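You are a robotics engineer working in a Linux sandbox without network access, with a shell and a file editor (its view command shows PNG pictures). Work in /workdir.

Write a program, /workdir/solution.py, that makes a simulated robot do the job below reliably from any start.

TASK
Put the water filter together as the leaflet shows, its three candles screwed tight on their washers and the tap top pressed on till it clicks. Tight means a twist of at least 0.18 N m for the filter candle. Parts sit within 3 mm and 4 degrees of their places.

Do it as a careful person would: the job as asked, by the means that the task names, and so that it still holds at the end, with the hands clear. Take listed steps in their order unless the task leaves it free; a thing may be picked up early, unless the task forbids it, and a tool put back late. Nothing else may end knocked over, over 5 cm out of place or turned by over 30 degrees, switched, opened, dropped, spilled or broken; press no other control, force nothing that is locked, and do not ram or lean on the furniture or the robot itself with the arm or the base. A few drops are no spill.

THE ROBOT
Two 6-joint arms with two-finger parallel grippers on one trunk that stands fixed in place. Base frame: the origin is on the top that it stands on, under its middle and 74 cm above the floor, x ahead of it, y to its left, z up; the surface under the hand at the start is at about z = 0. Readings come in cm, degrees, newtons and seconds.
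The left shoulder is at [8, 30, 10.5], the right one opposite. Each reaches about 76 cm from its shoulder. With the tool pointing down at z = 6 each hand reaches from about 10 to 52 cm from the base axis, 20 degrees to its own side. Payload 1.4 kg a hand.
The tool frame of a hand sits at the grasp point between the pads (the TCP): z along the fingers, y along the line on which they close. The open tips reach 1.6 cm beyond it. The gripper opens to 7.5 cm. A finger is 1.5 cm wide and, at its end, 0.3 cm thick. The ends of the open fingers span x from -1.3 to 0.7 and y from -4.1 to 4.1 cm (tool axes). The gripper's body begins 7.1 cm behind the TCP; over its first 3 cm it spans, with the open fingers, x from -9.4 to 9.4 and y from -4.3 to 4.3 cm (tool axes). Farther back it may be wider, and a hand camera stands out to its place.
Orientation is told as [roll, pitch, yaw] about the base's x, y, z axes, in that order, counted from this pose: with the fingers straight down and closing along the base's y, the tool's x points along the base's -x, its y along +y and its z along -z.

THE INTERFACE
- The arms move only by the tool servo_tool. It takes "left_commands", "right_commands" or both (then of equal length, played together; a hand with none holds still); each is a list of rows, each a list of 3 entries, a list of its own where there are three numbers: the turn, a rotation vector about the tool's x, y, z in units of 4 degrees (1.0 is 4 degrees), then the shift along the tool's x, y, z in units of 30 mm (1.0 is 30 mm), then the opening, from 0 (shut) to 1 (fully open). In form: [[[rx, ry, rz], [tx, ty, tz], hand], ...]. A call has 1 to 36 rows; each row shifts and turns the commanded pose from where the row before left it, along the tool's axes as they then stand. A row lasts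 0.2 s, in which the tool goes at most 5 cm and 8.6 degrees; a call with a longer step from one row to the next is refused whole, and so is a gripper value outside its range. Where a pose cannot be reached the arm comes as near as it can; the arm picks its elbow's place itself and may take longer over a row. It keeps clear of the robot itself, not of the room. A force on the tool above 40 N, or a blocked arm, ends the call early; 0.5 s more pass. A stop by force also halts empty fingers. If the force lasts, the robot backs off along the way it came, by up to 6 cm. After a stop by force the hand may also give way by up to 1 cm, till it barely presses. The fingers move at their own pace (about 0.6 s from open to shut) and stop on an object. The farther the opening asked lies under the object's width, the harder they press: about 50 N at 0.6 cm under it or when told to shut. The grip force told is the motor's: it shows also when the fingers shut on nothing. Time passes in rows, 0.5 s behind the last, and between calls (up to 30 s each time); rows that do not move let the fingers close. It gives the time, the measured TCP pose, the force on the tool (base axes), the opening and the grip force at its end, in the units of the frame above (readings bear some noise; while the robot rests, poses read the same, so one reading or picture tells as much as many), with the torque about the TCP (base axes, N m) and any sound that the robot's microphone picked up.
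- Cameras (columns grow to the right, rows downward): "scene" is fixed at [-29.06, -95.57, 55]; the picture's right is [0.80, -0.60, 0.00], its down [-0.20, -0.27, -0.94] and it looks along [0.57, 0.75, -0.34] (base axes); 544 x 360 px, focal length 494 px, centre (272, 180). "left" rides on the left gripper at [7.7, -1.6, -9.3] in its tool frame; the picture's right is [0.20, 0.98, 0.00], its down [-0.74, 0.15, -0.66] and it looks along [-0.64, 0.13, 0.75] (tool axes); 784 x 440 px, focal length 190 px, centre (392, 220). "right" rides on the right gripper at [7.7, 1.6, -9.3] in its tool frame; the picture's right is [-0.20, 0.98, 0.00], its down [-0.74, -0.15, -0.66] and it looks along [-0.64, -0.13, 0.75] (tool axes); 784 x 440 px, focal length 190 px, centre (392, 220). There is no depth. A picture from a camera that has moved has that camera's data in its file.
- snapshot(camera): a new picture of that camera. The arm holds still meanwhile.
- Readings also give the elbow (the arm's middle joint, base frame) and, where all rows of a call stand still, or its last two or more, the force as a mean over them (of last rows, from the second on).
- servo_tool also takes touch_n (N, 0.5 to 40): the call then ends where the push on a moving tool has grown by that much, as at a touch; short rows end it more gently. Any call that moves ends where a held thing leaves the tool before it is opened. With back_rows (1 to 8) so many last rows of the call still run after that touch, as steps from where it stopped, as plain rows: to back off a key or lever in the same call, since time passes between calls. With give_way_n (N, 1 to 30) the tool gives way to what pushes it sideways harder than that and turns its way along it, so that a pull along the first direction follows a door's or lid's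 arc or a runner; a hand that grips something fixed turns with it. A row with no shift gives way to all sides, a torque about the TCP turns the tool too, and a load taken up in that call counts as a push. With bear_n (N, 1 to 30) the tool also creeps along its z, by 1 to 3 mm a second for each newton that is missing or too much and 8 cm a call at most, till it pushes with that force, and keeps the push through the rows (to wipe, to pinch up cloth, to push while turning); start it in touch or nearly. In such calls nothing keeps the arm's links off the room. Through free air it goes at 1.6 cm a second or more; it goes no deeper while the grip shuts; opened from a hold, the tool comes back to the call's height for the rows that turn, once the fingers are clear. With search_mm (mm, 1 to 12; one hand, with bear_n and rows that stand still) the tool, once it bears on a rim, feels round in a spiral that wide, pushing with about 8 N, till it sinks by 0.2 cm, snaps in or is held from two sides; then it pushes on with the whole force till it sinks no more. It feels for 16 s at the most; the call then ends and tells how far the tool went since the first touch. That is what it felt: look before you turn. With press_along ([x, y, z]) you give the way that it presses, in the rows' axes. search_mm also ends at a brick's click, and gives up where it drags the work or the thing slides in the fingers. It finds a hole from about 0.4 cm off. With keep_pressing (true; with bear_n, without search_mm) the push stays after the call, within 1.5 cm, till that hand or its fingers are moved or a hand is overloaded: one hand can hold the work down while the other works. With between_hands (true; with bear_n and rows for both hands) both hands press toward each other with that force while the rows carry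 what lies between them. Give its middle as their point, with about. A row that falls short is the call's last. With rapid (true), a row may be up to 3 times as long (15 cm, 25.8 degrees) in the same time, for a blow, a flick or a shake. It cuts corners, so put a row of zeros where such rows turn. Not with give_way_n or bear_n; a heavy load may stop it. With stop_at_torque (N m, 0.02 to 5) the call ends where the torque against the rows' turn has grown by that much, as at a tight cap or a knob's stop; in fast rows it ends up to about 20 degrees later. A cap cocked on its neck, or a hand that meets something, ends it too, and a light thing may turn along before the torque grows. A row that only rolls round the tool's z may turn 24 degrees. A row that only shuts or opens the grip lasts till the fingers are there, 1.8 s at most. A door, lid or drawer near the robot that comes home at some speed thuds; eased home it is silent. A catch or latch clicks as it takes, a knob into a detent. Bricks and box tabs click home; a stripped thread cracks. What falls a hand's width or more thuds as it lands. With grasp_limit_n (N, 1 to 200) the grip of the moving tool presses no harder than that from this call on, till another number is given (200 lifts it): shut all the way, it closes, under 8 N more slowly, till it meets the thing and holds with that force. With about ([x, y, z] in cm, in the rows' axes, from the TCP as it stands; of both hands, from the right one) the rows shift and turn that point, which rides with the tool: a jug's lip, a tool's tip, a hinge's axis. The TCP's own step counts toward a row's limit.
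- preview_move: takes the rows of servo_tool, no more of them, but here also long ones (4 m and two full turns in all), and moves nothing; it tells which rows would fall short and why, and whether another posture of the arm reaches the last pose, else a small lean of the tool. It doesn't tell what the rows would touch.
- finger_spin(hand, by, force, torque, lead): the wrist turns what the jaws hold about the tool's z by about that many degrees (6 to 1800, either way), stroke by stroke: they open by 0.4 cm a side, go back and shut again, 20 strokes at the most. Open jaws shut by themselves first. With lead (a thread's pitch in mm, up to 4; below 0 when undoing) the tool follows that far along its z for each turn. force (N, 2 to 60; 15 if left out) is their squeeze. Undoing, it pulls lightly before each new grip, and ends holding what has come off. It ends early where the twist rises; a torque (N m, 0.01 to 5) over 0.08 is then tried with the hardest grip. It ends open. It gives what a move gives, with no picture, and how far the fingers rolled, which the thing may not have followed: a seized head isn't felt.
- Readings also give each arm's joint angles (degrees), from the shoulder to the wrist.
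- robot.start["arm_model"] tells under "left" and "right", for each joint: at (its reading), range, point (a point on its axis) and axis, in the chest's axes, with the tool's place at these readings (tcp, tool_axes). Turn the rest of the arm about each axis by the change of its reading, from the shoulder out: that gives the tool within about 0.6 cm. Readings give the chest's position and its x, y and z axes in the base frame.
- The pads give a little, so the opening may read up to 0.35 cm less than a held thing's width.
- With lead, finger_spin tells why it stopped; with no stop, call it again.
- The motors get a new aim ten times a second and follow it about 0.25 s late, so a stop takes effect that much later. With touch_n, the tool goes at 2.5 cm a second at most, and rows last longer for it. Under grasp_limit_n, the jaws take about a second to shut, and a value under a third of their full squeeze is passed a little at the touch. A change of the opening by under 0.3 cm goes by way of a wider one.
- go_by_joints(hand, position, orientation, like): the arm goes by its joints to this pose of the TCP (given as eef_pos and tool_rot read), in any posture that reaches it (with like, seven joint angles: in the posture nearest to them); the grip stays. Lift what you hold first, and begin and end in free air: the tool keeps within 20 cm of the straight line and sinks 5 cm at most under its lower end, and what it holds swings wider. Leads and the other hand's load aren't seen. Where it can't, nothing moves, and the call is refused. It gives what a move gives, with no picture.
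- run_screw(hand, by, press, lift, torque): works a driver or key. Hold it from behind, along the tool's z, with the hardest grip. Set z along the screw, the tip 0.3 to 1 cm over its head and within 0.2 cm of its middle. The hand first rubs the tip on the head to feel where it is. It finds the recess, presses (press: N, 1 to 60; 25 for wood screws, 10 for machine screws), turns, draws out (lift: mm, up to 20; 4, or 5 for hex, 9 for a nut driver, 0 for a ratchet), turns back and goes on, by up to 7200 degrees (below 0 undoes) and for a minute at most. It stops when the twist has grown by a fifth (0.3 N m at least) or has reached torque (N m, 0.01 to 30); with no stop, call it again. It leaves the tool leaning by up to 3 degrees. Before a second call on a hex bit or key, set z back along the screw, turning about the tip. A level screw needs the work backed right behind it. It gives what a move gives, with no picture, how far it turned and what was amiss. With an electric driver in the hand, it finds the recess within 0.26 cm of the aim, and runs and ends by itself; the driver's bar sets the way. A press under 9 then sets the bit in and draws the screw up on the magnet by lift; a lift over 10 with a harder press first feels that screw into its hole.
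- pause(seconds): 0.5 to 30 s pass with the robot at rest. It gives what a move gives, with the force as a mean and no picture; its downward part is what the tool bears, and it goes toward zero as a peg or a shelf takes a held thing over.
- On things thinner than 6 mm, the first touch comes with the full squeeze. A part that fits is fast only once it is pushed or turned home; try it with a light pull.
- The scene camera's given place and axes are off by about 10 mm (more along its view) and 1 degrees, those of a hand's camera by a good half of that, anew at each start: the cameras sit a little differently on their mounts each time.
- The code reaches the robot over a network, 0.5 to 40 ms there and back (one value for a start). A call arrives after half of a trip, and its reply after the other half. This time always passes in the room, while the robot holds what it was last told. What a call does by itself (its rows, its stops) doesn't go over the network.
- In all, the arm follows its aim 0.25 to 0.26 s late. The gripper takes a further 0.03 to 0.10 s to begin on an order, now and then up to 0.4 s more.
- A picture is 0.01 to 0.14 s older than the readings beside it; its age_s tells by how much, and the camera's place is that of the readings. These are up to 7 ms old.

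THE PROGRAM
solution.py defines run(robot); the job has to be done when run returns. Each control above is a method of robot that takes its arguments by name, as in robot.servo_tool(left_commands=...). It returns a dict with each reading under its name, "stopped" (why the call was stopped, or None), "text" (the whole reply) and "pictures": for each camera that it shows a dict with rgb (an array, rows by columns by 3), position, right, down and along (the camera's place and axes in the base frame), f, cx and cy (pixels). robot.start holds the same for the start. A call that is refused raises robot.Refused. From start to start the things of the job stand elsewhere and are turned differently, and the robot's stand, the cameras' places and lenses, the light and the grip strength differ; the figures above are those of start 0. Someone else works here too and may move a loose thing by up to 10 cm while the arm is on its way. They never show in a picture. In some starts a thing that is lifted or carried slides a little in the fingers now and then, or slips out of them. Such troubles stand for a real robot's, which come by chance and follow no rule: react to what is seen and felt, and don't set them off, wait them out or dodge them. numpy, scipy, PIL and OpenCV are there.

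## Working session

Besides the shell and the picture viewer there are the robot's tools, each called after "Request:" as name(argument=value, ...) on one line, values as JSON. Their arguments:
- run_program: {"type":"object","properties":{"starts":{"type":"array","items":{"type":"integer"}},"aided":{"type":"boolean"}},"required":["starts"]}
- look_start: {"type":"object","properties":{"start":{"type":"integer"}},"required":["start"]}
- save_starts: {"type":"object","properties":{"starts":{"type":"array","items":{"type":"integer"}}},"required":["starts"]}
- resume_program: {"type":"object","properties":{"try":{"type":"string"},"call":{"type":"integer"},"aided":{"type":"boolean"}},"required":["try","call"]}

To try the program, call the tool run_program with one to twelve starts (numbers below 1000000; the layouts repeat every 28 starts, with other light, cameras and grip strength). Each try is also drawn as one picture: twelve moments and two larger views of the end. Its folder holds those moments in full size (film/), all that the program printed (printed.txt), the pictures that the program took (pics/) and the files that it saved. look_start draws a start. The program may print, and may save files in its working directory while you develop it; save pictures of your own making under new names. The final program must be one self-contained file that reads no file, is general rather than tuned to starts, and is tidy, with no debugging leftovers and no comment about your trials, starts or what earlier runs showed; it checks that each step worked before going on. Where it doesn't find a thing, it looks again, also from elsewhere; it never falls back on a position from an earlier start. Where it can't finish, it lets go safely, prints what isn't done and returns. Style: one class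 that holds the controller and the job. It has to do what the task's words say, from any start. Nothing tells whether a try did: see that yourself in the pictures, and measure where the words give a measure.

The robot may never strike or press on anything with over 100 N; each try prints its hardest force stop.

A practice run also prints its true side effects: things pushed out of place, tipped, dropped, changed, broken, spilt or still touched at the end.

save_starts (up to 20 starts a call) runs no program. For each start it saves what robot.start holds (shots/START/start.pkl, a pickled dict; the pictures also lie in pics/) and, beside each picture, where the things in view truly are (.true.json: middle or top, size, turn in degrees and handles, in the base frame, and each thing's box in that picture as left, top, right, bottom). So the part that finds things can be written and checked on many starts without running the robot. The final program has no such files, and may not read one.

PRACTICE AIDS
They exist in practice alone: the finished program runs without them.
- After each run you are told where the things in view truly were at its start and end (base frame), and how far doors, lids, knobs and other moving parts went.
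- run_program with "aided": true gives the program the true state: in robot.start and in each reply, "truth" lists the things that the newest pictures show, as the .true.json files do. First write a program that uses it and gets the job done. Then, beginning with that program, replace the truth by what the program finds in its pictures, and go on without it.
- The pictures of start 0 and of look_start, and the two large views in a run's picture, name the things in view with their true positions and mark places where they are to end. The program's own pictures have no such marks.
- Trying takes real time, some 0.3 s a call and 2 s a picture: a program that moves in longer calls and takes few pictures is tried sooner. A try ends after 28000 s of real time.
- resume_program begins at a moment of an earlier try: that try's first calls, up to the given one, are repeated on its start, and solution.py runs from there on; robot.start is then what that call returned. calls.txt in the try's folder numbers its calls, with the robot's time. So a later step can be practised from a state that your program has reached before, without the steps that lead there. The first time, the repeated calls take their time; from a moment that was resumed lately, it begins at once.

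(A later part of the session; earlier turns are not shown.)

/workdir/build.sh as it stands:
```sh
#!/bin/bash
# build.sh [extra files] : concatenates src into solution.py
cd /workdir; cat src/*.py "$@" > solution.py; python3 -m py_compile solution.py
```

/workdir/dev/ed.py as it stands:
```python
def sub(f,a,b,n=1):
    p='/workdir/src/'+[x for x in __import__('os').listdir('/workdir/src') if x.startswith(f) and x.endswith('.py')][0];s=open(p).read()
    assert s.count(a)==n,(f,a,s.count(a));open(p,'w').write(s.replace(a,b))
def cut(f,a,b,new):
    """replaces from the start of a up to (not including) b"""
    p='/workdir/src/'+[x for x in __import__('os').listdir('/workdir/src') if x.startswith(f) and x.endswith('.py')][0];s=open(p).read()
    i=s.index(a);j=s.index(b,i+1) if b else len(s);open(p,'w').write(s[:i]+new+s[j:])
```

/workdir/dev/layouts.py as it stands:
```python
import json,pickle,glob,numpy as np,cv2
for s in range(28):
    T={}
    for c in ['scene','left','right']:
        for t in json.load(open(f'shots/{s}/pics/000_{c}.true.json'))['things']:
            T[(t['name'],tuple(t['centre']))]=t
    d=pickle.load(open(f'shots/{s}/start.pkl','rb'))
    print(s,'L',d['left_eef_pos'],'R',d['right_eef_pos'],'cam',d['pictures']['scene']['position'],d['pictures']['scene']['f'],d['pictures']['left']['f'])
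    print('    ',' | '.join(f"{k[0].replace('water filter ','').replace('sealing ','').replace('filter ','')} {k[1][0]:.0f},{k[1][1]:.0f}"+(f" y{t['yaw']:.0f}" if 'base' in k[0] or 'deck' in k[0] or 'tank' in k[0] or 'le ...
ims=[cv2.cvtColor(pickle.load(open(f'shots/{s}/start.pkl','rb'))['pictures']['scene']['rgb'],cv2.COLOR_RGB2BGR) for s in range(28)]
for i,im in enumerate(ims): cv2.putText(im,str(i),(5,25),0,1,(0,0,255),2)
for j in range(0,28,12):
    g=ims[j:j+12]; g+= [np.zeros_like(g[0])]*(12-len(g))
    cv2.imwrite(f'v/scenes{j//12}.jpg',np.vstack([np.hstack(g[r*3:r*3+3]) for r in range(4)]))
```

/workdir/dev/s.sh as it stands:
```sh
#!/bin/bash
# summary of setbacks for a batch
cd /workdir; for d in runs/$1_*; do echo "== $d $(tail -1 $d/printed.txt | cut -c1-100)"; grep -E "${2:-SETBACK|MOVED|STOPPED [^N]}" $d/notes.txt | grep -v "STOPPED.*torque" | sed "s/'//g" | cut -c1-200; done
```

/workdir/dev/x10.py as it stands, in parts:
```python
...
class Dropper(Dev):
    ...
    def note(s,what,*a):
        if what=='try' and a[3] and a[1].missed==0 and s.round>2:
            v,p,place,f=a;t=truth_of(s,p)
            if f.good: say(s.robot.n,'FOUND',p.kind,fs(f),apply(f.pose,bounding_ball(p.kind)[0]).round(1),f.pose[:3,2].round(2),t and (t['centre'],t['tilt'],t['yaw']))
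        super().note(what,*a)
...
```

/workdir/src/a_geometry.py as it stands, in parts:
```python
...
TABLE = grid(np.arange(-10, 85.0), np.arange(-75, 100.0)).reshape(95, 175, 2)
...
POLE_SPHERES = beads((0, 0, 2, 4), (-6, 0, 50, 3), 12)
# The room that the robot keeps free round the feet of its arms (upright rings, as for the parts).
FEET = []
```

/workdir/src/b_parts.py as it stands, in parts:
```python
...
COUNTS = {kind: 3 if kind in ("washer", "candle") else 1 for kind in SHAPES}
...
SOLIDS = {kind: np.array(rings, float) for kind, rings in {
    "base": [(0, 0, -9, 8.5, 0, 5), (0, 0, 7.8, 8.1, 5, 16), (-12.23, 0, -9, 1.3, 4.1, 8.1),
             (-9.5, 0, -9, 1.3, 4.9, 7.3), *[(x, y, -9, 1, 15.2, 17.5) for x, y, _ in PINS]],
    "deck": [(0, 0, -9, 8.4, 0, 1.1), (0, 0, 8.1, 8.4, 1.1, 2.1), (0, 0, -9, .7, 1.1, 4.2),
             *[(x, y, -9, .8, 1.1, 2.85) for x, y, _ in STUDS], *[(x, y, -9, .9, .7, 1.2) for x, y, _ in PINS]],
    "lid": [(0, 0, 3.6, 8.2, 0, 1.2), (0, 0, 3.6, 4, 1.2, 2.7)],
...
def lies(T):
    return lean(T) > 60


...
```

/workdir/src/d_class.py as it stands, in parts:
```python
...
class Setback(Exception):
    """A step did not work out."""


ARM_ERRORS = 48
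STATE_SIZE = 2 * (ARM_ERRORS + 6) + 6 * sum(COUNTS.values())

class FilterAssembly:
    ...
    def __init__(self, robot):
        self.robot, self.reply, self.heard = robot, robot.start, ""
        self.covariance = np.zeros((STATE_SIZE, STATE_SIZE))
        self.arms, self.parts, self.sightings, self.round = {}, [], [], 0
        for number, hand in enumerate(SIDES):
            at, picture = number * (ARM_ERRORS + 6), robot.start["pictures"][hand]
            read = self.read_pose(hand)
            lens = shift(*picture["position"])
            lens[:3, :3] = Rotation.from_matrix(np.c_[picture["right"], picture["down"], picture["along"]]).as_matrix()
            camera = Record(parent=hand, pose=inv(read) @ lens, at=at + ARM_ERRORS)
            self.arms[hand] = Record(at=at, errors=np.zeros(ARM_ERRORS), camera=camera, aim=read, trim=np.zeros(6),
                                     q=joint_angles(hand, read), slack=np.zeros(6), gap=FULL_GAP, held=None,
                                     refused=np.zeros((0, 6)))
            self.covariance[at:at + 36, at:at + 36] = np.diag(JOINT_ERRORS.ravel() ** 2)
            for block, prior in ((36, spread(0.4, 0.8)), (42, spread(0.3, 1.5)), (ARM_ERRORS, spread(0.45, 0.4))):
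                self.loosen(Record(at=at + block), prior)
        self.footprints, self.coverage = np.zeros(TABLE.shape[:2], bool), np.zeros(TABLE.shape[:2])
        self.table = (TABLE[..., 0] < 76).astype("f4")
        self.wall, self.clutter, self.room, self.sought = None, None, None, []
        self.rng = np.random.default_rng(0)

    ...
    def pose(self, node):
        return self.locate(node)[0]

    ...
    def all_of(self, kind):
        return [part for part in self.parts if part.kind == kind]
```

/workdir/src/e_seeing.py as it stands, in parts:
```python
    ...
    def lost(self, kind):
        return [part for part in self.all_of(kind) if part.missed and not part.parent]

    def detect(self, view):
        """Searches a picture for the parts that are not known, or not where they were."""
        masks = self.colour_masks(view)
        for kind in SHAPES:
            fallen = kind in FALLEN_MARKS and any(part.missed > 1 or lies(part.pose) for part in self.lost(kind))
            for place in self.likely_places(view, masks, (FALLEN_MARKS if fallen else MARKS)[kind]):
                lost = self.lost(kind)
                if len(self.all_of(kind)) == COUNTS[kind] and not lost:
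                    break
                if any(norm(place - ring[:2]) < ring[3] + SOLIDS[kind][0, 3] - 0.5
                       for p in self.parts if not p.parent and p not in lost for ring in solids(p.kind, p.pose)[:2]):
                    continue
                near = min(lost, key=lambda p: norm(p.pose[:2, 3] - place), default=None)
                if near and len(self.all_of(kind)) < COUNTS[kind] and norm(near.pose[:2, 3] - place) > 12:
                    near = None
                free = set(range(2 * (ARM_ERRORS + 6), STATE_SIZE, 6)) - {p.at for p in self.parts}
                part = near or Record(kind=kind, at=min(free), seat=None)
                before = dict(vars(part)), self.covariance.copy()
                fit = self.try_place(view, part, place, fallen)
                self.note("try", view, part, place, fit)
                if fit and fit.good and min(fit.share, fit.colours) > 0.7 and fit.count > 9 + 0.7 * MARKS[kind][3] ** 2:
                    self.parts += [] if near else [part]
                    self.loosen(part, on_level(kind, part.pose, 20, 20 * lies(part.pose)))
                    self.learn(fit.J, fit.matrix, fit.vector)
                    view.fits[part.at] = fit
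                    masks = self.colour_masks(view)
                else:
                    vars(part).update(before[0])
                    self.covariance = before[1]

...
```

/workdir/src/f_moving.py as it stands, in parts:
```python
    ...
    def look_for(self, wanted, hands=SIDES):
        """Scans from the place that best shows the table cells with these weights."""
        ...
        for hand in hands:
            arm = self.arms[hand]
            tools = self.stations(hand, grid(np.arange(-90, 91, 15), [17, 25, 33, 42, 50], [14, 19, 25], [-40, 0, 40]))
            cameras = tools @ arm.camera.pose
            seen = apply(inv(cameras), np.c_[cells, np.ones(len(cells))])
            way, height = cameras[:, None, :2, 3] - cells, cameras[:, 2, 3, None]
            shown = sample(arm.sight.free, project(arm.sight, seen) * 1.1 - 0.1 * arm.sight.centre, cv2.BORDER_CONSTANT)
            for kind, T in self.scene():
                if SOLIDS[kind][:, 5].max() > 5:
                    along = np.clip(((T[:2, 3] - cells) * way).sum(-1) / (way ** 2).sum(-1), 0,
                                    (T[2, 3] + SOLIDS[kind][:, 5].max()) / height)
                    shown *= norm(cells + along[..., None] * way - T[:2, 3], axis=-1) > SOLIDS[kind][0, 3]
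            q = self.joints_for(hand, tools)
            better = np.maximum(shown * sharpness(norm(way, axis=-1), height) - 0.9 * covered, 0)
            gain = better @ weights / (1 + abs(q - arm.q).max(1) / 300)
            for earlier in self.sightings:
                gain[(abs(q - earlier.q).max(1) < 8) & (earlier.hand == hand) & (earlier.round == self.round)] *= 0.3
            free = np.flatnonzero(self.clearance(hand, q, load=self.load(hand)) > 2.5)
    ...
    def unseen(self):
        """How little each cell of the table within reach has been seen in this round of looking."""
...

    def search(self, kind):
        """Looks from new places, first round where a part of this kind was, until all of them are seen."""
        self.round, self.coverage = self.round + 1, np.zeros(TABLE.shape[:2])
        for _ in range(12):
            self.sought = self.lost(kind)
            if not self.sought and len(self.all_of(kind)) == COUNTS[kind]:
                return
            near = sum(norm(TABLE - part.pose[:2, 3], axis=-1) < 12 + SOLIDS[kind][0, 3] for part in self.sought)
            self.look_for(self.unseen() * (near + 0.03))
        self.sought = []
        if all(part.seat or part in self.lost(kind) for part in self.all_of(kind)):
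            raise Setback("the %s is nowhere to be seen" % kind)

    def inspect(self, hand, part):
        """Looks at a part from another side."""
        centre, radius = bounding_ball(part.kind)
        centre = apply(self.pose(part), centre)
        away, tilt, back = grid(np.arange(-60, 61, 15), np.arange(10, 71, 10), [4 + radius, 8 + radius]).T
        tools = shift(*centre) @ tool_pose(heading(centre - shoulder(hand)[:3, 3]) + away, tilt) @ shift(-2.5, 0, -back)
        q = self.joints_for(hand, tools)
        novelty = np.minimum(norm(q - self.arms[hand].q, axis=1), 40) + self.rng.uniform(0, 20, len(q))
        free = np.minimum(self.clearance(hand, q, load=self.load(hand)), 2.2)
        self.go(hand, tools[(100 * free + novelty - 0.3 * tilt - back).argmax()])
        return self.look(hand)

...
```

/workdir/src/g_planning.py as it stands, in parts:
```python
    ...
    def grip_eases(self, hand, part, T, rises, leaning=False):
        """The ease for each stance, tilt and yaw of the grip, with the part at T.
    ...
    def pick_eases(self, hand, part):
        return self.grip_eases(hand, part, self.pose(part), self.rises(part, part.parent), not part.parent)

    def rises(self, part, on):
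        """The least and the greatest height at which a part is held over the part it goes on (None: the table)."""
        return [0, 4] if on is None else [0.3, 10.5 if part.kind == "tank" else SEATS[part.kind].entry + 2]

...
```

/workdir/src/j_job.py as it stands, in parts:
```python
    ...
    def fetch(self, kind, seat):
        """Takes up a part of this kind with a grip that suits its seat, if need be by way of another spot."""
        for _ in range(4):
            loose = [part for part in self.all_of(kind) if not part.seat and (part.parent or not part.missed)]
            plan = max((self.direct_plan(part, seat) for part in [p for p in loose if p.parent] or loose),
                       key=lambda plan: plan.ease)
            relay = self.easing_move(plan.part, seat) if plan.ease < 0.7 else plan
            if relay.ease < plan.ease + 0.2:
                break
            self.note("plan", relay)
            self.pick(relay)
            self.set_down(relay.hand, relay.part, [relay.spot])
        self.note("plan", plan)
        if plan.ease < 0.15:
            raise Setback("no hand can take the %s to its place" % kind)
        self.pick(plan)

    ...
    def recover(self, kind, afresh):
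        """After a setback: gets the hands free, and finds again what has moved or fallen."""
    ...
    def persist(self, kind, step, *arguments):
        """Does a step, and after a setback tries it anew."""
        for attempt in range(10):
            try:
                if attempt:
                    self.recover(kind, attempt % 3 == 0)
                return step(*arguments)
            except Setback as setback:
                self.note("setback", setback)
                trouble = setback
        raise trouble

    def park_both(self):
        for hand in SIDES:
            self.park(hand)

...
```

View /workdir/start0/pics/000_scene.png

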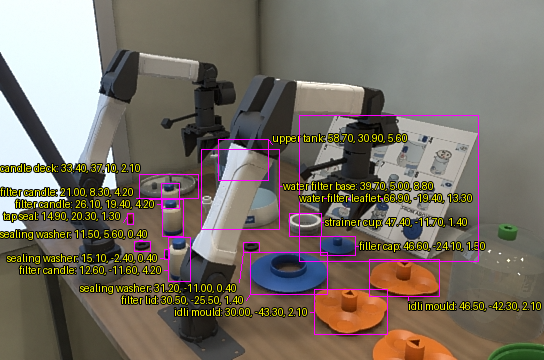

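```bash
cd /workdir && cat > dev/_e.py <<'EOF'
from ed import *
sub('a_','''# The room that the robot keeps free round the feet of its arms (upright rings, as for the parts).
FEET = []''','''# The room that the robot keeps free over the ends of its arms' foot plates (upright rings, as for the parts).
FEET = [(6, y, -9, 4.8, 0, 4) for y in (-38, -22, 22, 38)]''')
EOF
cd dev && python3 _e.py && cd .. && OMP_NUM_THREADS=1 python3 dev/plans.py 12 16 17 0; python3 dev/layouts.py | cut -c1-420 | sed -n '1,30p'
```

```text
0 021_start0 6s
12 024_start12 washer [17. 25.] l 0.5 pick [0.9 0.5] place [1.8 1.6] MOVE washer l [32.  0.] 1.1 | lid [ 31. -26.] l 0.9 pick [1.8 2. ] place [1.7 1.6] | cap [ 49. -24.] r -0.2 pick [-1.  2.] place [1.6 1.5] MOVE cap r [ 35. -21.] 1.0 | 22s
16 025_start16 washer [16. 35.] l 0.2 pick [ 0.4 -1. ] place [ 1.8 -1. ] MOVE washer l [38. 54.] 0.6 | 7s
17 023_start45 washer [15. 25.] r -0.8 pick [0.2 0.5] place [ 1.8 -1. ] MOVE washer r [35.  3.] 0.7 | 9s
0 L [39.72, 29.7, 11.37] R [39.85, -29.7, 12.01] cam [-29.06 -95.57  55.  ] 494.5 189.5
     candle deck 33,37 y26 | filler cap 47,-24 | candle 13,-12 | candle 21,8 | candle 26,19 | lid 30,-26 y-90 | idli mould 30,-43 | idli mould 46,-42 | washer 12,6 | washer 15,-2 | washer 31,-11 | strainer cup 47,-12 | tap seal 15,20 | upper tank 59,31 y-97 | base 40,5 y-90 | leaflet 67,-19 y-89
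1 L [16.0, 53.39, 14.69] R [30.72, -29.72, 12.53] cam [ -9.79 -31.76  93.22] 455.5 189.5
     candle deck 32,71 y-82 | filler cap 42,8 | candle 5,45 | candle 8,61 | candle 25,23 | lid 22,10 y-90 | idli mould 23,-24 | washer 18,22 | washer 18,38 | washer 35,56 | steamer dish 32,-41 | strainer cup 40,19 | tap seal 20,51 | tap top 17,32 | upper tank 59,61 y-94 | base 37,40 y-87
2 L [39.78, 29.69, 11.29] R [39.83, -29.74, 11.98] cam [-56.76 -74.14  47.53] 494.5 189.5
     candle deck 26,46 y52 | filler cap 49,-13 | candle 13,-10 | candle 13,11 | candle 34,28 | lid 32,-13 y-89 | idli mould 30,-33 | idli mould 46,-32 | washer 20,6 | washer 24,12 | steamer hood 51,-50 | strainer cup 49,-2 | tap seal 25,17 | tap top 41,-0 | upper tank 60,36 y-86 | base 41,14 y-90
3 L [39.72, 29.72, 11.32] R [39.74, -29.68, 12.02] cam [-47.66 -77.16  56.74] 494.5 189.5
     candle deck 30,45 y-114 | filler cap 51,-17 | candle 12,15 | candle 19,25 | candle 31,27 | lid 18,-13 y90 | idli mould 30,-33 | idli mould 46,-32 | washer 20,17 | washer 31,-5 | steamer hood 51,-50 | strainer cup 49,-4 | tap seal 18,6 | tap top 13,1 | upper tank 61,35 y74 | base 39,12 y-88
4 L [15.94, 53.96, 11.71] R [39.86, -29.69, 12.1] cam [ -1.48  37.53 140.98] 494.5 189.5
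     candle deck 37,56 y-91 | filler cap 47,-7 | candle 13,48 | candle 16,6 | candle 38,42 | lid 31,-5 y-89 | idli mould 46,-22 | washer 21,18 | washer 25,10 | washer 28,39 | steamer hood 51,-40 | strainer cup 48,7 | tap seal 30,10 | tap top 14,23 | upper tank 64,43 y68 | base 40,25 y-90
5 L [39.73, 29.69, 11.33] R [39.81, -29.69, 11.98] cam [ -68.87 -114.15   81.26] 494.5 189.5
     candle deck 32,36 y-88 | filler cap 46,-24 | candle 16,-4 | candle 17,25 | candle 36,20 | lid 30,-26 y-90 | idli mould 30,-43 | idli mould 46,-42 | washer 14,14 | washer 19,4 | strainer cup 43,-11 | tap seal 34,-11 | tap top 10,-0 | upper tank 55,27 y-44 | base 38,5 y-89 | leaflet 67,-14 y-91
6 L [39.78, 29.74, 10.96] R [39.84, -29.68, 11.86] cam [ -98.47 -146.56   91.88] 494.5 189.5
     candle deck 26,35 y169 | filler cap 47,-26 | candle 17,9 | candle 18,17 | candle 30,19 | lid 30,-26 y-90 | idli mould 28,-59 | idli mould 30,-43 | idli mould 46,-42 | washer 24,3 | washer 33,-12 | steamer hood 51,-60 | strainer cup 49,-10 | upper tank 52,28 y43 | base 40,5 y-90 | leaflet 66,-13 y-90
7 L [39.75, 29.66, 11.37] R [39.81, -29.68, 12.04] cam [-26.77 -98.    47.71] 494.5 189.5
     candle deck 32,36 y-96 | filler cap 48,-25 | candle 10,1 | candle 18,6 | candle 25,21 | lid 30,-26 y-90 | idli mould 30,-43 | idli mould 46,-42 | washer 30,-12 | washer 35,20 | strainer cup 41,-10 | tap seal 54,-6 | tap top 55,11 | upper tank 53,25 y-5 | base 40,5 y-90 | leaflet 67,-15 y-90
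8 L [39.66, 29.72, 10.91] R [39.84, -29.67, 11.85] cam [ -48.28 -143.86   50.64] 494.5 189.5
     candle deck 33,34 y-90 | filler cap 48,-27 | candle 16,23 | candle 18,-0 | candle 23,17 | lid 30,-26 y-90 | idli mould 30,-43 | idli mould 46,-42 | washer 8,-10 | washer 9,7 | steamer hood 51,-60 | strainer cup 50,-13 | tap top 8,-4 | upper tank 56,29 y-71 | base 40,3 y-90 | leaflet 67,-15 y-90
9 L [39.74, 29.69, 10.25] R [39.81, -29.69, 12.05] cam [-28.28 -94.56  57.12] 494.5 189.5
     candle deck 26,35 y-165 | filler cap 47,-25 | candle 16,16 | candle 24,18 | candle 42,22 | lid 22,-24 y-94 | idli mould 30,-43 | idli mould 46,-42 | washer 20,1 | washer 36,-15 | steamer hood 51,-60 | strainer cup 50,-15 | tap top 13,0 | upper tank 56,30 y-162 | base 41,3 y-94 | leaflet 67,-15 y-90
10 L [39.81, 29.65, 11.22] R [39.76, -29.69, 12.14] cam [-21.04 -49.6  120.23] 472.9 189.5
     candle deck 34,30 y-94 | filler cap 48,-31 | candle 21,6 | candle 25,14 | candle 45,16 | lid 31,-30 y-90 | idli mould 30,-48 | idli mould 46,-47 | washer 11,4 | washer 15,-16 | washer 23,-8 | strainer cup 47,-18 | tap seal 54,-3 | tap top 38,-18 | upper tank 65,14 y-9 | base 40,0 y-90
11 L [39.77, 29.7, 11.52] R [39.63, -29.68, 12.23] cam [ 12.88   4.52 109.94] 438.5 189.5
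     candle deck 24,29 y168 | filler cap 49,-30 | candle 22,1 | candle 28,-16 | candle 39,19 | lid 32,-29 y-96 | idli mould 30,-48 | idli mould 46,-47 | washer 16,-26 | washer 20,-15 | washer 42,-16 | strainer cup 51,-18 | tap seal 54,-6 | tap top 19,-7 | upper tank 54,24 y-179 | base 40,0 y-90
12 L [39.81, 29.71, 11.72] R [39.76, -29.68, 12.11] cam [ -52.98 -191.42   59.81] 494.5 189.5
     candle deck 33,33 y-86 | filler cap 48,-24 | candle 16,18 | candle 23,-8 | lid 30,-26 y-90 | idli mould 28,-59 | idli mould 30,-43 | idli mould 46,-42 | washer 41,-12 | steamer hood 51,-60 | strainer cup 50,-11 | tap top 16,-23 | upper tank 55,29 y166 | base 42,5 y-94 | leaflet 67,-15 y-90
13 L [39.87, 29.79, 11.42] R [39.78, -29.74, 12.06] cam [ -7.22 -35.71  88.66] 361.8 189.5
     candle deck 26,46 y-129 | filler cap 44,-16 | candle 12,13 | candle 17,23 | candle 30,29 | lid 16,-12 y97 | idli mould 30,-33 | idli mould 46,-32 | washer 24,7 | washer 32,-10 | washer 35,2 | strainer cup 50,-1 | tap seal 30,2 | tap top 16,3 | upper tank 57,40 y168 | base 40,15 y-90
14 L [39.8, 29.65, 11.65] R [39.85, -29.68, 12.31] cam [  7.56 -12.33 100.32] 348.9 189.5
     candle deck 35,37 y6 | filler cap 51,-22 | candle 8,16 | candle 16,33 | candle 23,21 | lid 20,-17 y11 | idli mould 30,-38 | idli mould 46,-37 | washer 19,13 | washer 21,3 | washer 35,-9 | steamer hood 51,-55 | strainer cup 48,-10 | tap top 36,-17 | upper tank 64,27 y-21 | base 41,6 y-90
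```

```bash
cd /workdir && cat > dev/_e.py <<'EOF'
from ed import *
sub('g_','''        return self.grip_eases(hand, part, self.pose(part), self.rises(part, part.parent), not part.parent)
''','''        T = self.pose(part)
        return self.grip_eases(hand, part, T, self.rises(part, part.parent), not part.parent and not lies(T))
''')
sub('e_','''                if near and len(self.all_of(kind)) < COUNTS[kind] and norm(near.pose[:2, 3] - place) > 12:
                    near = None
''','''                if near and norm(near.pose[:2, 3] - place) > self.stray:
                    near = None
                if not near and len(self.all_of(kind)) == COUNTS[kind]:
                    continue
''')
sub('d_','''        self.wall, self.clutter, self.room, self.sought = None, None, None, []
''','''        self.wall, self.clutter, self.room, self.sought, self.stray = None, None, None, [], STRAY
''')
sub('d_','''ARM_ERRORS = 48
''','''STRAY = 13  # How far from where it was a lost part is first looked for.
ARM_ERRORS = 48
''')
cut('f_','    def search(self, kind):','    def inspect(','''    def search(self, kind):
        """Looks from new places, in widening circles round where a part of this kind was, until all are seen."""
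        self.round, self.coverage = self.round + 1, np.zeros(TABLE.shape[:2])
        for count in range(18):
            self.sought, self.stray = self.lost(kind), STRAY + 3 * count
            if not self.sought and len(self.all_of(kind)) == COUNTS[kind]:
                break
            near = sum(np.exp(-(norm(TABLE - part.pose[:2, 3], axis=-1) / self.stray) ** 2) for part in self.sought)
            self.look_for(self.unseen() * (near + 0.01))
        self.sought, self.stray = [], STRAY
        if all(part.seat or part in self.lost(kind) for part in self.all_of(kind)):
            raise Setback("the %s is nowhere to be seen" % kind, gravity=5)

''')
sub('d_','''    """A step did not work out."""
''','''    """A step did not work out; the graver that is, the less often it is tried again."""

    def __init__(self, message, gravity=1):
        super().__init__(message)
        self.gravity = gravity
''')
cut('j_','        for attempt in range(10):','    def park_both','''        troubles = []
        while sum(trouble.gravity for trouble in troubles) < 10:
            try:
                if troubles:
                    self.recover(kind, len(troubles) % 3 == 0)
                return step(*arguments)
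            except Setback as setback:
                self.note("setback", setback)
                troubles.append(setback)
        raise troubles[-1]

''')
sub('f_','''                if SOLIDS[kind][:, 5].max() > 5:
''','''                if SOLIDS[kind][0, 3] > 2:
''')
sub('j_','''        if plan.ease < 0.15:
''','''        if plan.ease < 0.15:
            self.inspect("left" if self.pose(plan.part)[1, 3] > -5 else "right", plan.part)
''')
EOF
cd dev && python3 _e.py && cd .. && ./build.sh dev/harness.py dev/x10.py
```

```text
(no output)
```

Request:
run_program(starts=[14,18,20,21], aided=true)

```text
start 14: the program ran to its end; ended at 548 s after 359 calls; force stops 0; side effects: none; picture: runs/027_start14/film.png
truly, at the start (base frame, cm): water filter base middle [40.7, 5.6, 8.8], turned -90.0 degrees; candle deck middle [34.7, 36.6, 2.1], turned 6.0 degrees; sealing washer middle [19.4, 12.7, 0.4], turned -138.0 degrees; sealing washer middle [35.1, -8.6, 0.4], turned -86.0 degrees; sealing washer middle [21.0, 3.1, 0.4], turned 159.0 degrees; upper tank middle [63.5, 26.8, 5.6], turned -21.0 degrees; filter lid middle [20.3, -16.7, 1.4], turned 11.0 degrees; strainer cup middle [48.0, -10.3, 1.4], turned 19.0 degrees; filler cap middle [51.1, -22.3, 1.5], turned -1.0 degrees; tap top middle [36.1, -17.1, 1.6], turned 67.0 degrees; filter candle middle [16.0, 33.0, 4.2], turned -21.0 degrees; filter candle middle [8.0, 16.0, 4.2], turned -41.0 degrees; filter candle middle [22.6, 21.4, 4.2], turned -66.0 degrees; idli mould middle [46.5, -37.3, 2.1], turned -110.0 degrees; idli mould middle [30.0, -38.3, 2.1], turned -55.0 degrees; steamer hood middle [51.0, -55.0, 8.8], turned -90.0 degrees
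truly, at the end (base frame, cm): water filter base middle [40.7, 5.6, 8.8], turned -90.0 degrees; candle deck middle [43.5, 5.6, 17.4], turned -90.0 degrees; sealing washer middle [19.4, 12.7, 0.4], turned -138.0 degrees; sealing washer middle [44.8, 2.0, 16.8], turned -138.0 degrees; sealing washer middle [28.3, 4.8, 0.4], turned -167.0 degrees; upper tank middle [63.5, 26.8, 5.6], turned -21.0 degrees; filter lid middle [20.3, -16.7, 1.4], turned 11.0 degrees; strainer cup middle [48.0, -10.3, 1.4], turned 19.0 degrees; filler cap middle [51.1, -22.3, 1.5], turned -1.0 degrees; tap top middle [30.3, 5.6, 8.7], turned -10.0 degrees; filter candle middle [16.0, 33.0, 4.2], turned -21.0 degrees; filter candle middle [8.0, 16.0, 4.2], turned -41.0 degrees; filter candle middle [22.6, 21.4, 4.2], turned -66.0 degrees; idli mould middle [30.0, -38.3, 2.1], turned -55.0 degrees; idli mould middle [27.9, -54.0, 2.1], turned -90.0 degrees; steamer hood middle [51.0, -55.0, 8.8], turned -90.0 degrees
Not fitted: candle, candle (the candle is not where it was).

start 18: the program ran to its end; ended at 98 s after 60 calls; force stops 0; side effects: none; picture: runs/027_start18/film.png
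truly, at the start (base frame, cm): water filter base middle [38.1, 19.1, 8.8], turned -88.0 degrees; candle deck middle [26.8, 45.9, 2.1], turned -96.0 degrees; sealing washer middle [20.1, 0.3, 0.4], turned 7.0 degrees; sealing washer middle [5.1, 7.3, 0.4], turned 102.0 degrees; sealing washer middle [12.2, -0.4, 0.4], turned 178.0 degrees; upper tank middle [52.1, 44.0, 5.6], turned -91.0 degrees; filter lid middle [27.4, -12.2, 1.4], turned -88.0 degrees; strainer cup middle [42.1, 2.8, 1.4], turned -12.0 degrees; filler cap middle [43.1, -13.6, 1.5], turned -153.0 degrees; tap top middle [19.9, 13.2, 1.6], turned -65.0 degrees; filter candle middle [20.4, 21.6, 4.2], turned 0.0 degrees; filter candle middle [12.1, 19.4, 4.2], turned -144.0 degrees; filter candle middle [18.3, 30.7, 4.2], turned -41.0 degrees; idli mould middle [41.5, -32.3, 2.1], turned -110.0 degrees; idli mould middle [25.0, -33.3, 2.1], turned -55.0 degrees; steamer hood middle [46.0, -50.0, 8.8], turned -90.0 degrees
truly, at the end (base frame, cm): water filter base middle [38.1, 19.1, 8.8], turned -88.0 degrees; tap seal middle [59.8, 19.7, 0.7], turned 58.0 degrees; candle deck middle [26.8, 45.9, 2.1], turned -96.0 degrees; sealing washer middle [20.1, 0.3, 0.4], turned 7.0 degrees; sealing washer middle [5.1, 7.3, 0.4], turned 102.0 degrees; sealing washer middle [12.2, -0.4, 0.4], turned 178.0 degrees; upper tank middle [52.1, 44.0, 5.6], turned -91.0 degrees; filter lid middle [27.4, -12.2, 1.4], turned -88.0 degrees; strainer cup middle [42.1, 2.8, 1.4], turned -12.0 degrees; filler cap middle [43.1, -13.6, 1.5], turned -153.0 degrees; tap top middle [19.9, 13.2, 1.6], turned -65.0 degrees; filter candle middle [20.4, 21.6, 4.2], turned 0.0 degrees; filter candle middle [12.1, 19.4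, 4.2], turned -144.0 degrees; filter candle middle [18.3, 30.7, 4.2], turned -41.0 degrees; idli mould middle [22.9, -49.0, 2.1], turned -90.0 degrees; idli mould middle [25.0, -33.3, 2.1], turned -55.0 degrees
Not fitted: seal, tap top, deck, washer, candle, candle (no hand can take the seal to its place).

start 20: the program ran to its end; ended at 346 s after 198 calls; force stops 0; side effects: none; picture: runs/027_start20/film.png
truly, at the start (base frame, cm): water filter base middle [39.7, 5.0, 8.8], turned -90.0 degrees; candle deck middle [28.5, 35.3, 2.1], turned -1.0 degrees; sealing washer middle [14.4, 10.0, 0.4], turned -13.0 degrees; sealing washer middle [22.7, -0.2, 0.4], turned -74.0 degrees; sealing washer middle [23.7, -11.3, 0.4], turned -36.0 degrees; upper tank middle [56.5, 36.1, 5.6], turned -169.0 degrees; filter lid middle [23.9, -24.4, 1.4], turned -88.0 degrees; strainer cup middle [49.6, -11.9, 1.4], turned -104.0 degrees; filler cap middle [47.8, -24.5, 1.5], turned -21.0 degrees; tap top middle [45.3, 18.7, 1.6], turned -15.0 degrees; filter candle middle [15.6, -3.2, 4.2], turned 101.0 degrees; filter candle middle [13.6, 21.6, 4.2], turned -71.0 degrees; filter candle middle [33.7, 19.3, 4.2], turned -176.0 degrees; idli mould middle [46.5, -42.3, 2.1], turned -110.0 degrees; idli mould middle [30.0, -43.3, 2.1], turned -55.0 degrees; water filter leaflet middle [66.9, -15.0, 13.3], turned -90.0 degrees
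truly, at the end (base frame, cm): water filter base middle [39.7, 5.0, 8.8], turned -90.0 degrees; candle deck middle [48.3, 21.6, 5.7], turned -51.0 degrees; sealing washer middle [14.4, 10.0, 0.4], turned -13.0 degrees; sealing washer middle [22.7, -0.2, 0.4], turned -74.0 degrees; sealing washer middle [23.7, -11.3, 0.4], turned -36.0 degrees; upper tank middle [56.5, 36.1, 5.6], turned -169.0 degrees; filter lid middle [23.9, -24.4, 1.4], turned -88.0 degrees; strainer cup middle [49.6, -11.9, 1.4], turned -104.0 degrees; filler cap middle [47.8, -24.5, 1.5], turned -21.0 degrees; tap top middle [29.3, 5.0, 8.7], turned 35.0 degrees; filter candle middle [15.6, -3.2, 4.2], turned 101.0 degrees; filter candle middle [13.6, 21.6, 4.2], turned -71.0 degrees; filter candle middle [41.0, 22.6, 4.2], turned -171.0 degrees; idli mould middle [30.0, -43.3, 2.1], turned -55.0 degrees; idli mould middle [27.9, -59.0, 2.1], turned -90.0 degrees; idli mould middle [46.5, -42.3, 2.1], turned -110.0 degrees
Not fitted: deck, washer, candle, candle (the deck is nowhere to be seen).

start 21: the program ran to its end; ended at 617 s after 361 calls; force stops 0; side effects: none; picture: runs/027_start21/film.png
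truly, at the start (base frame, cm): water filter base middle [32.3, 10.4, 8.8], turned -91.0 degrees; candle deck middle [28.8, 37.9, 2.1], turned -85.0 degrees; sealing washer middle [12.7, -10.0, 0.4], turned -10.0 degrees; sealing washer middle [9.5, 6.3, 0.4], turned 44.0 degrees; sealing washer middle [10.7, -3.2, 0.4], turned -160.0 degrees; upper tank middle [51.1, 36.5, 5.6], turned -15.0 degrees; filter lid middle [25.5, -20.5, 1.4], turned -90.0 degrees; strainer cup middle [40.8, -5.5, 1.4], turned -87.0 degrees; filler cap middle [43.9, -20.1, 1.5], turned -14.0 degrees; tap top middle [16.6, -2.3, 1.6], turned 159.0 degrees; filter candle middle [14.1, 40.9, 4.2], turned 9.0 degrees; filter candle middle [14.2, 17.3, 4.2], turned 151.0 degrees; filter candle middle [1.1, 11.8, 4.2], turned -151.0 degrees; idli mould middle [41.5, -37.3, 2.1], turned -110.0 degrees; idli mould middle [25.0, -38.3, 2.1], turned -55.0 degrees; steamer hood middle [46.0, -55.0, 8.8], turned -90.0 degrees
truly, at the end (base frame, cm): water filter base middle [32.4, 10.6, 8.8], turned -93.0 degrees; candle deck middle [33.8, 9.9, 17.4], turned 147.0 degrees; sealing washer middle [28.9, -11.1, 0.4], turned -8.0 degrees; sealing washer middle [36.2, 6.9, 16.8], turned 69.0 degrees; sealing washer middle [10.7, -3.2, 0.4], turned -160.0 degrees; upper tank middle [51.1, 36.5, 5.6], turned -15.0 degrees; filter lid middle [25.6, -20.7, 1.4], turned -90.0 degrees; strainer cup middle [40.8, -5.5, 1.4], turned -87.0 degrees; filler cap middle [43.9, -20.1, 1.5], turned -14.0 degrees; tap top middle [22.0, 11.2, 8.7], turned 20.0 degrees; filter candle middle [14.1, 40.9, 4.2], turned 9.0 degrees; filter candle middle [36.5, 14.1, 22.0], turned 47.0 degrees; filter candle middle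 [36.1, 6.8, 22.0], turned -124.0 degrees; idli mould middle [25.0, -38.3, 2.1], turned -55.0 degrees; idli mould middle [22.9, -54.0, 2.1], turned -90.0 degrees; steamer hood middle [46.0, -55.0, 8.8], turned -90.0 degrees
The water filter is put together.
```

```bash
cd /workdir && dev/s.sh 027 "SETBACK|DROP|FOUND|TIPPED|MOVED|STEP|plan|MISHAP" | cut -c1-190 | head -150
```

```text
== runs/027_start14 Not fitted: candle, candle (the candle is not where it was).
16 STEP seal t 35.4 cpu 6
16 plan seal [22.  -3.4 -0. ] left 1.79 tilt 40 yaw -60 
29 DROP seal [26.2  1.7 13. ] [([27.3, 2.0, 1.3], 0)]
30 SETBACK the seal has slipped out of the fingers [place, hover, come_near, go, play, play]
33 plan seal [26.3  1.7 -0. ] left 1.65 tilt 44 yaw -10 
55 STEP tap top t 85.1 cpu 9
55 plan tap top [ 35.  -17.5  -0. ] left 1.77 tilt 40 yaw -60 
68 TIPPED {name: tap top, centre: [34.9, -14.5, 1.5], size: [3.1, 3.1, 3.2], yaw: 29.0, tilt: 90, foot_top_z: [-0.6, 3.7]}
68 DROP tap top [ 34.7 -16.6   5.2] [([34.9, -14.5, 1.5], 90)]
69 SETBACK the tap top has slipped out of the fingers [place, hover, come_near, go, play, play]
72 MISHAP tap top None n38 sh0.68 col0.91 sur15 ok -> n38 sh0.70 col0.91 sur6 ok [-0.84  1.41  0.37] [ 0.5 -0.6  0. ]
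72 plan tap top [ 34.2 -15.5   0. ] left 1.77 tilt 40 yaw -60 
81 TIPPED {name: tap top, centre: [27.0, 7.0, 23.1], size: [3.1, 3.1, 3.2], yaw: 63.0, tilt: 90, foot_top_z: [20.9, 25.3]}
83 TIPPED {name: tap top, centre: [29.6, 6.0, 13.2], size: [3.1, 3.1, 3.2], yaw: 63.0, tilt: 90, foot_top_z: [11.0, 15.3]}
107 SETBACK the tap top does not go in [place, insert]
108 TIPPED {name: tap top, centre: [29.0, 6.3, 14.1], size: [3.1, 3.1, 3.2], yaw: 63.0, tilt: 90, foot_top_z: [12.0, 16.3]}
133 SETBACK the tap top does not go in [place, insert]
136 TIPPED {name: tap top, centre: [24.5, 0.2, 15.2], size: [3.1, 3.1, 3.2], yaw: 46.0, tilt: 89, foot_top_z: [13.0, 17.4]}
137 MISHAP tap top left n24 sh0.56 col0.91 sur1 BAD -> n23 sh0.71 col0.94 sur4 ok [ 0.29 -0.24 -0.24] [ 4.4 -1.3 -1.4]
138 TIPPED {name: tap top, centre: [26.3, -2.1, 5.8], size: [3.1, 3.1, 3.2], yaw: 43.0, tilt: 93, foot_top_z: [3.6, 8.1]}
144 plan tap top [25.5 -2.7 -0. ] left 1.76 tilt 40 yaw -50 
148 SETBACK the tap top is not where it was [place, fetch, pick, confirm]
160 plan tap top [25.5 -2.7 -0. ] left 1.76 tilt 40 yaw -50 
167 SETBACK the tap top is not where it was [place, fetch, pick, confirm]
171 FOUND tap top n24 sh1.00 col0.93 sur0 ok [25.2 -2.6  1.5] [-0.71  0.7   0.  ] ([26.1, -2.1, 1.5], 90, 46.0)
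171 plan tap top [26.4 -3.7  1.5] left 1.35 tilt 48 yaw -180 
194 STEP deck t 316.1 cpu 24
194 plan deck [34.3 35.3  0. ] left 1.82 tilt 28 yaw 40 
207 DROP deck [44.8 26.6 15.8] [([45.6, 27.8, 2.1], 0)]
208 SETBACK the deck has slipped out of the fingers [place, hover, come_near, go, play, play]
211 FOUND deck n86 sh0.89 col1.00 sur0 m44:0.85 ok [44.7 26.5  2.1] [0. 0. 1.] ([45.6, 27.8, 2.1], 0, -28.0)
211 plan deck [44.7 26.5 -0. ] left 1.86 tilt 28 yaw 10 
236 STEP washer t 369.7 cpu 29
236 plan washer [20.2  2.7  0. ] left 1.74 tilt 32 yaw -70 
249 DROP washer [31.9 -0.1 22.4] [([28.3, 4.8, 0.4], 0)]
250 SETBACK the washer has slipped out of the fingers [place, hover, come_near, go, play, play]
255 FOUND washer n19 sh1.00 col0.87 sur0 ok [27.5  4.4  0.4] [-0. -0.  1.] ([28.3, 4.8, 0.4], 0, -167.0)
255 plan washer [34.3 -9.1 -0. ] right 1.69 tilt 36 yaw 60 
269 DROP washer [36.  -9.4  8.6] [([37.7, -8.5, 0.4], 0)]
270 SETBACK the washer has slipped out of the fingers [place, hover, come_near, go, play, play]
273 plan washer [36.6 -9.3  0. ] right 1.68 tilt 36 yaw 80 
297 STEP candle t 452.9 cpu 37
297 plan candle [ 7.3 15.7 -0. ] right 1.69 tilt 48 yaw -250 
301 SETBACK the candle is not where it was [place, fetch, pick, come_near, confirm]
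305 plan candle [ 7.3 15.7  0. ] right 1.69 tilt 48 yaw -250 
307 SETBACK the candle is not where it was [place, fetch, pick, come_near, confirm]
311 plan candle [ 7.3 15.7  0. ] right 1.69 tilt 48 yaw -250 
313 SETBACK the candle is not where it was [place, fetch, pick, come_near, confirm]
317 plan candle [ 7.3 15.7  0. ] right 1.69 tilt 48 yaw -250 
319 SETBACK the candle is not where it was [place, fetch, pick, come_near, confirm]
323 plan candle [ 7.3 15.7  0. ] right 1.69 tilt 48 yaw -250 
325 SETBACK the candle is not where it was [place, fetch, pick, come_near, confirm]
329 plan candle [ 7.3 15.7  0. ] right 1.69 tilt 48 yaw -250 
333 SETBACK the candle is not where it was [place, fetch, pick, confirm]
337 plan candle [ 7.3 15.7  0. ] right 1.69 tilt 48 yaw -250 
339 SETBACK the candle is not where it was [place, fetch, pick, come_near, confirm]
343 plan candle [ 7.3 15.7  0. ] right 1.69 tilt 48 yaw -250 
345 SETBACK the candle is not where it was [place, fetch, pick, come_near, confirm]
349 plan candle [ 7.3 15.7  0. ] right 1.69 tilt 48 yaw -250 
351 SETBACK the candle is not where it was [place, fetch, pick, come_near, confirm]
355 plan candle [ 7.3 15.7  0. ] right 1.69 tilt 48 yaw -250 
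357 SETBACK the candle is not where it was [place, fetch, pick, come_near, confirm]
== runs/027_start18 Not fitted: seal, tap top, deck, washer, candle, candle (no hand can take the seal to its place).
20 STEP seal t 50.5 cpu 7
20 plan seal [54. 22.  0.] left 1.37 tilt 45 yaw -60 
22 TIPPED {name: tap seal, centre: [58.6, 20.3, 0.7], size: [1.3, 1.3, 2.5], yaw: 58.0, tilt: 90, foot_top_z: [-0.3, 1.6]}
22 MOVED tap seal [53.1, 23.3, 1.3] [58.6, 20.3, 0.7] 55.0 58.0 90 ([53.21, 23.55, 5.79], [21.31, -42.86, 35.31])
23 SETBACK the seal is not where it was [place, fetch, pick, come_near, confirm]
24 TIPPED {name: tap seal, centre: [59.8, 19.7, 0.7], size: [1.3, 1.3, 2.5], yaw: 58.0, tilt: 90, foot_top_z: [-0.3, 1.6]}
24 MOVED tap seal [58.6, 20.3, 0.7] [59.8, 19.7, 0.7] 58.0 58.0 90 ([52.99, 23.58, 9.14], [21.31, -42.85, 35.31])
25 plan seal [59.4 19.1  0.7] left -0.8 tilt 36 yaw -180 
27 SETBACK no hand can take the seal to its place [place, fetch]
29 plan seal [59.3 19.1  0.6] left -0.8 tilt 36 yaw -180 
31 SETBACK no hand can take the seal to its place [place, fetch]
33 plan seal [59.4 19.   0.6] left -0.8 tilt 36 yaw -180 
35 SETBACK no hand can take the seal to its place [place, fetch]
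37 plan seal [59.4 19.   0.6] left -0.8 tilt 36 yaw -180 
39 SETBACK no hand can take the seal to its place [place, fetch]
41 plan seal [59.4 19.   0.6] left -0.8 tilt 36 yaw -180 
43 SETBACK no hand can take the seal to its place [place, fetch]
45 plan seal [59.4 19.1  0.6] left -0.8 tilt 36 yaw -180 
47 SETBACK no hand can take the seal to its place [place, fetch]
49 plan seal [59.3 19.1  0.6] left -0.8 tilt 36 yaw -180 
51 SETBACK no hand can take the seal to its place [place, fetch]
53 plan seal [59.3 19.1  0.6] left -0.8 tilt 36 yaw -180 
55 SETBACK no hand can take the seal to its place [place, fetch]
57 plan seal [59.3 19.1  0.6] left -0.8 tilt 36 yaw -180 
59 SETBACK no hand can take the seal to its place [place, fetch]
== runs/027_start20 Not fitted: deck, washer, candle, candle (the deck is nowhere to be seen).
16 STEP seal t 30.8 cpu 6
16 plan seal [50.8 22.9 -0. ] left 1.78 tilt 40 yaw -20 
29 DROP seal [40.3 14.2 23. ] [([39.9, 14.5, 1.3], 0)]
30 SETBACK the seal has slipped out of the fingers [place, hover, come_near, go, play, play]
35 plan seal [40.3 14.3  0. ] left 0.51 tilt 55 yaw -90 
60 STEP tap top t 98.3 cpu 15
60 plan tap top [45.8 18.5  0. ] left 1.6 tilt 33 yaw -40 
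72 DROP tap top [44.7 17.9  8.2] [([44.2, 18.1, 1.6], 0)]
73 SETBACK the tap top has slipped out of the fingers [place, hover, come_near, go, play, play]
76 plan tap top [44.7 17.9 -0. ] left 1.57 tilt 44 yaw -80 
101 STEP deck t 150.9 cpu 20
101 plan deck [29.1 34.3  0. ] left 1.8 tilt 32 yaw 30 
103 FOUND candle n61 sh0.95 col0.95 sur1 ok [41.5 22.4  4.2] [0.01 0.   1.  ] ([41.0, 22.6, 4.2], 0, -171.0)
114 TIPPED {name: candle deck, centre: [48.3, 21.6, 5.7], size: [17.8, 18.6, 4.2], yaw: -51.0, tilt: 35, foot_top_z: [-3.2, 14.7]}
114 DROP deck [47.9 19.  23.2] [([48.3, 21.6, 5.7], 35)]
115 SETBACK the deck has slipped out of the fingers [place, hover, come_near, go, play, play]
154 SETBACK the deck is nowhere to be seen [place, search]
196 SETBACK the deck is nowhere to be seen [place, search]
== runs/027_start21 The water filter is put together.
16 STEP seal t 38.3 cpu 6
16 plan seal [22.6 -2.3 -0. ] left 1.79 tilt 36 yaw -60 
31 TIPPED {name: tap seal, centre: [22.2, 1.3, 0.7], size: [1.3, 1.3, 2.5], yaw: -172.0, tilt: 90, foot_top_z: [-0.1, 1.4]}
31 DROP seal [22.5 -0.4  6.9] [([22.2, 1.3, 0.7], 90)]
32 SETBACK the seal has slipped out of the fingers [place, hover, come_near, go, play, play]
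35 plan seal [22.1  2.7  0.6] right 0.48 tilt 48 yaw -180 
49 TIPPED {name: tap seal, centre: [21.9, 10.4, 11.5], size: [1.3, 1.3, 2.5], yaw: -92.0, tilt: 179, foot_top_z: [10.2, 12.7]}
51 TIPPED {name: tap seal, centre: [21.8, 10.7, 10.2], size: [1.3, 1.3, 2.5], yaw: -92.0, tilt: 179, foot_top_z: [8.9, 11.4]}
76 SETBACK the seal does not go in [place, insert]
78 MISHAP base None n179 sh0.72 col0.99 sur25 m30:0.33 BAD -> n179 sh0.75 col0.99 sur12 m29:0.47 ok [ 0.44 -0.06  0.27] [ 0.2  0.2 -0.9]
90 STEP tap top t 194.2 cpu 19
90 plan tap top [16.6 -2.2 -0. ] left 1.76 tilt 36 yaw -70 
95 MOVED tap top [16.6, -2.3, 1.6] [18.7, -8.3, 1.6] 159.0 158.0 0 ([16.82, -1.12, 6.31], [21.2, -42.81, 35.69])
96 FOUND tap top n13 sh0.96 col0.93 sur0 ok [18.6 -8.4  1.6] [-0. -0.  1.] ([18.7, -8.3, 1.6], 0, 158.0)
96 SETBACK the tap top is not where it was [place, fetch, pick, come_near, confirm]
98 plan tap top [18.5 -8.3 -0. ] left 1.76 tilt 36 yaw -70 
110 TIPPED {name: tap top, centre: [19.2, -13.0, 1.7], size: [3.1, 3.1, 3.2], yaw: -157.0, tilt: 166, foot_top_z: [-0.3, 3.7]}
110 DROP tap top [18.7 -7.2  5. ] [([19.2, -13.0, 1.7], 166)]
111 SETBACK the tap top has slipped out of the fingers [place, hover, come_near, go, play, play]
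118 FOUND tap top n10 sh0.90 col0.79 sur0 ok [ 19.  -12.9   1.2] [-0.52  0.85 -0.  ] ([19.2, -13.0, 1.7], 166, -157.0)
122 FOUND tap top n10 sh0.90 col0.86 sur0 ok [ 18.5 -12.6   1.5] [0.   0.01 1.  ] ([19.2, -13.0, 1.7], 166, -157.0)
124 FOUND tap top n9 sh0.88 col0.77 sur0 ok [ 19.  -12.7   1.4] [-1.    0.06 -0.  ] ([19.2, -13.0, 1.7], 166, -157.0)
126 FOUND tap top n13 sh1.00 col0.90 sur1 ok [ 19.7 -12.6   1.3] [ 0.77  0.64 -0.  ] ([19.2, -13.0, 1.7], 166, -157.0)
126 plan tap top [ 18.2 -13.7   1.5] left 0.94 tilt 72 yaw -20 
133 TIPPED {name: tap top, centre: [17.7, -13.3, 1.5], size: [3.1, 3.1, 3.2], yaw: -151.0, tilt: 90, foot_top_z: [-0.7, 3.7]}
133 MOVED tap top [19.2, -13.0, 1.7] [17.7, -13.3, 1.5] -157.0 -151.0 90 ([20.39, -11.4, 2.53], [21.46, -42.82, 35.44])
134 FOUND tap top n41 sh1.00 col0.95 sur0 ok [ 17.4 -13.2   1.5] [ 0.45 -0.89  0.  ] ([17.7, -13.3, 1.5], 90, -151.0)
134 SETBACK the tap top is not where it was [place, fetch, pick, confirm]
136 MISHAP tap top None n36 sh0.97 col0.94 sur25 ok -> n36 sh1.00 col0.96 sur0 ok [0.03 0.27 0.02] [ 0.6 -0.1  0. ]
136 plan tap top [ 16.9 -11.7   1.5] right 1.32 tilt 72 yaw 0 
165 STEP deck t 334.1 cpu 34
165 plan deck [28.7 37.8  0. ] left 1.77 tilt 28 yaw 60 
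179 DROP deck [30.1 36.4  8.2] [([30.1, 36.3, 2.1], 0)]
180 SETBACK the deck has slipped out of the fingers [place, hover, come_near, go, play, play]
183 MISHAP deck None n123 sh0.87 col1.00 sur20 m46:0.79 ok -> n121 sh0.90 col1.00 sur4 m47:0.87 ok [-0.42 -0.11 -0.03] [-0.2  0.2 -9.1]
183 plan deck [30.1 36.4 -0. ] left 1.83 tilt 24 yaw 50 
192 SETBACK the deck has slipped out of the fingers [place, hover, come_near, go, play, play]
195 FOUND deck n129 sh0.86 col1.00 sur0 m57:0.80 ok [29.9 36.1  2.1] [0. 0. 1.] ([29.8, 36.0, 2.1], 0, -104.0)
195 plan deck [29.9 36.1 -0. ] left 1.83 tilt 24 yaw 50 
220 STEP washer t 405.9 cpu 42
220 plan washer [12.6 -9.8 -0. ] left 1.79 tilt 24 yaw -90 
```

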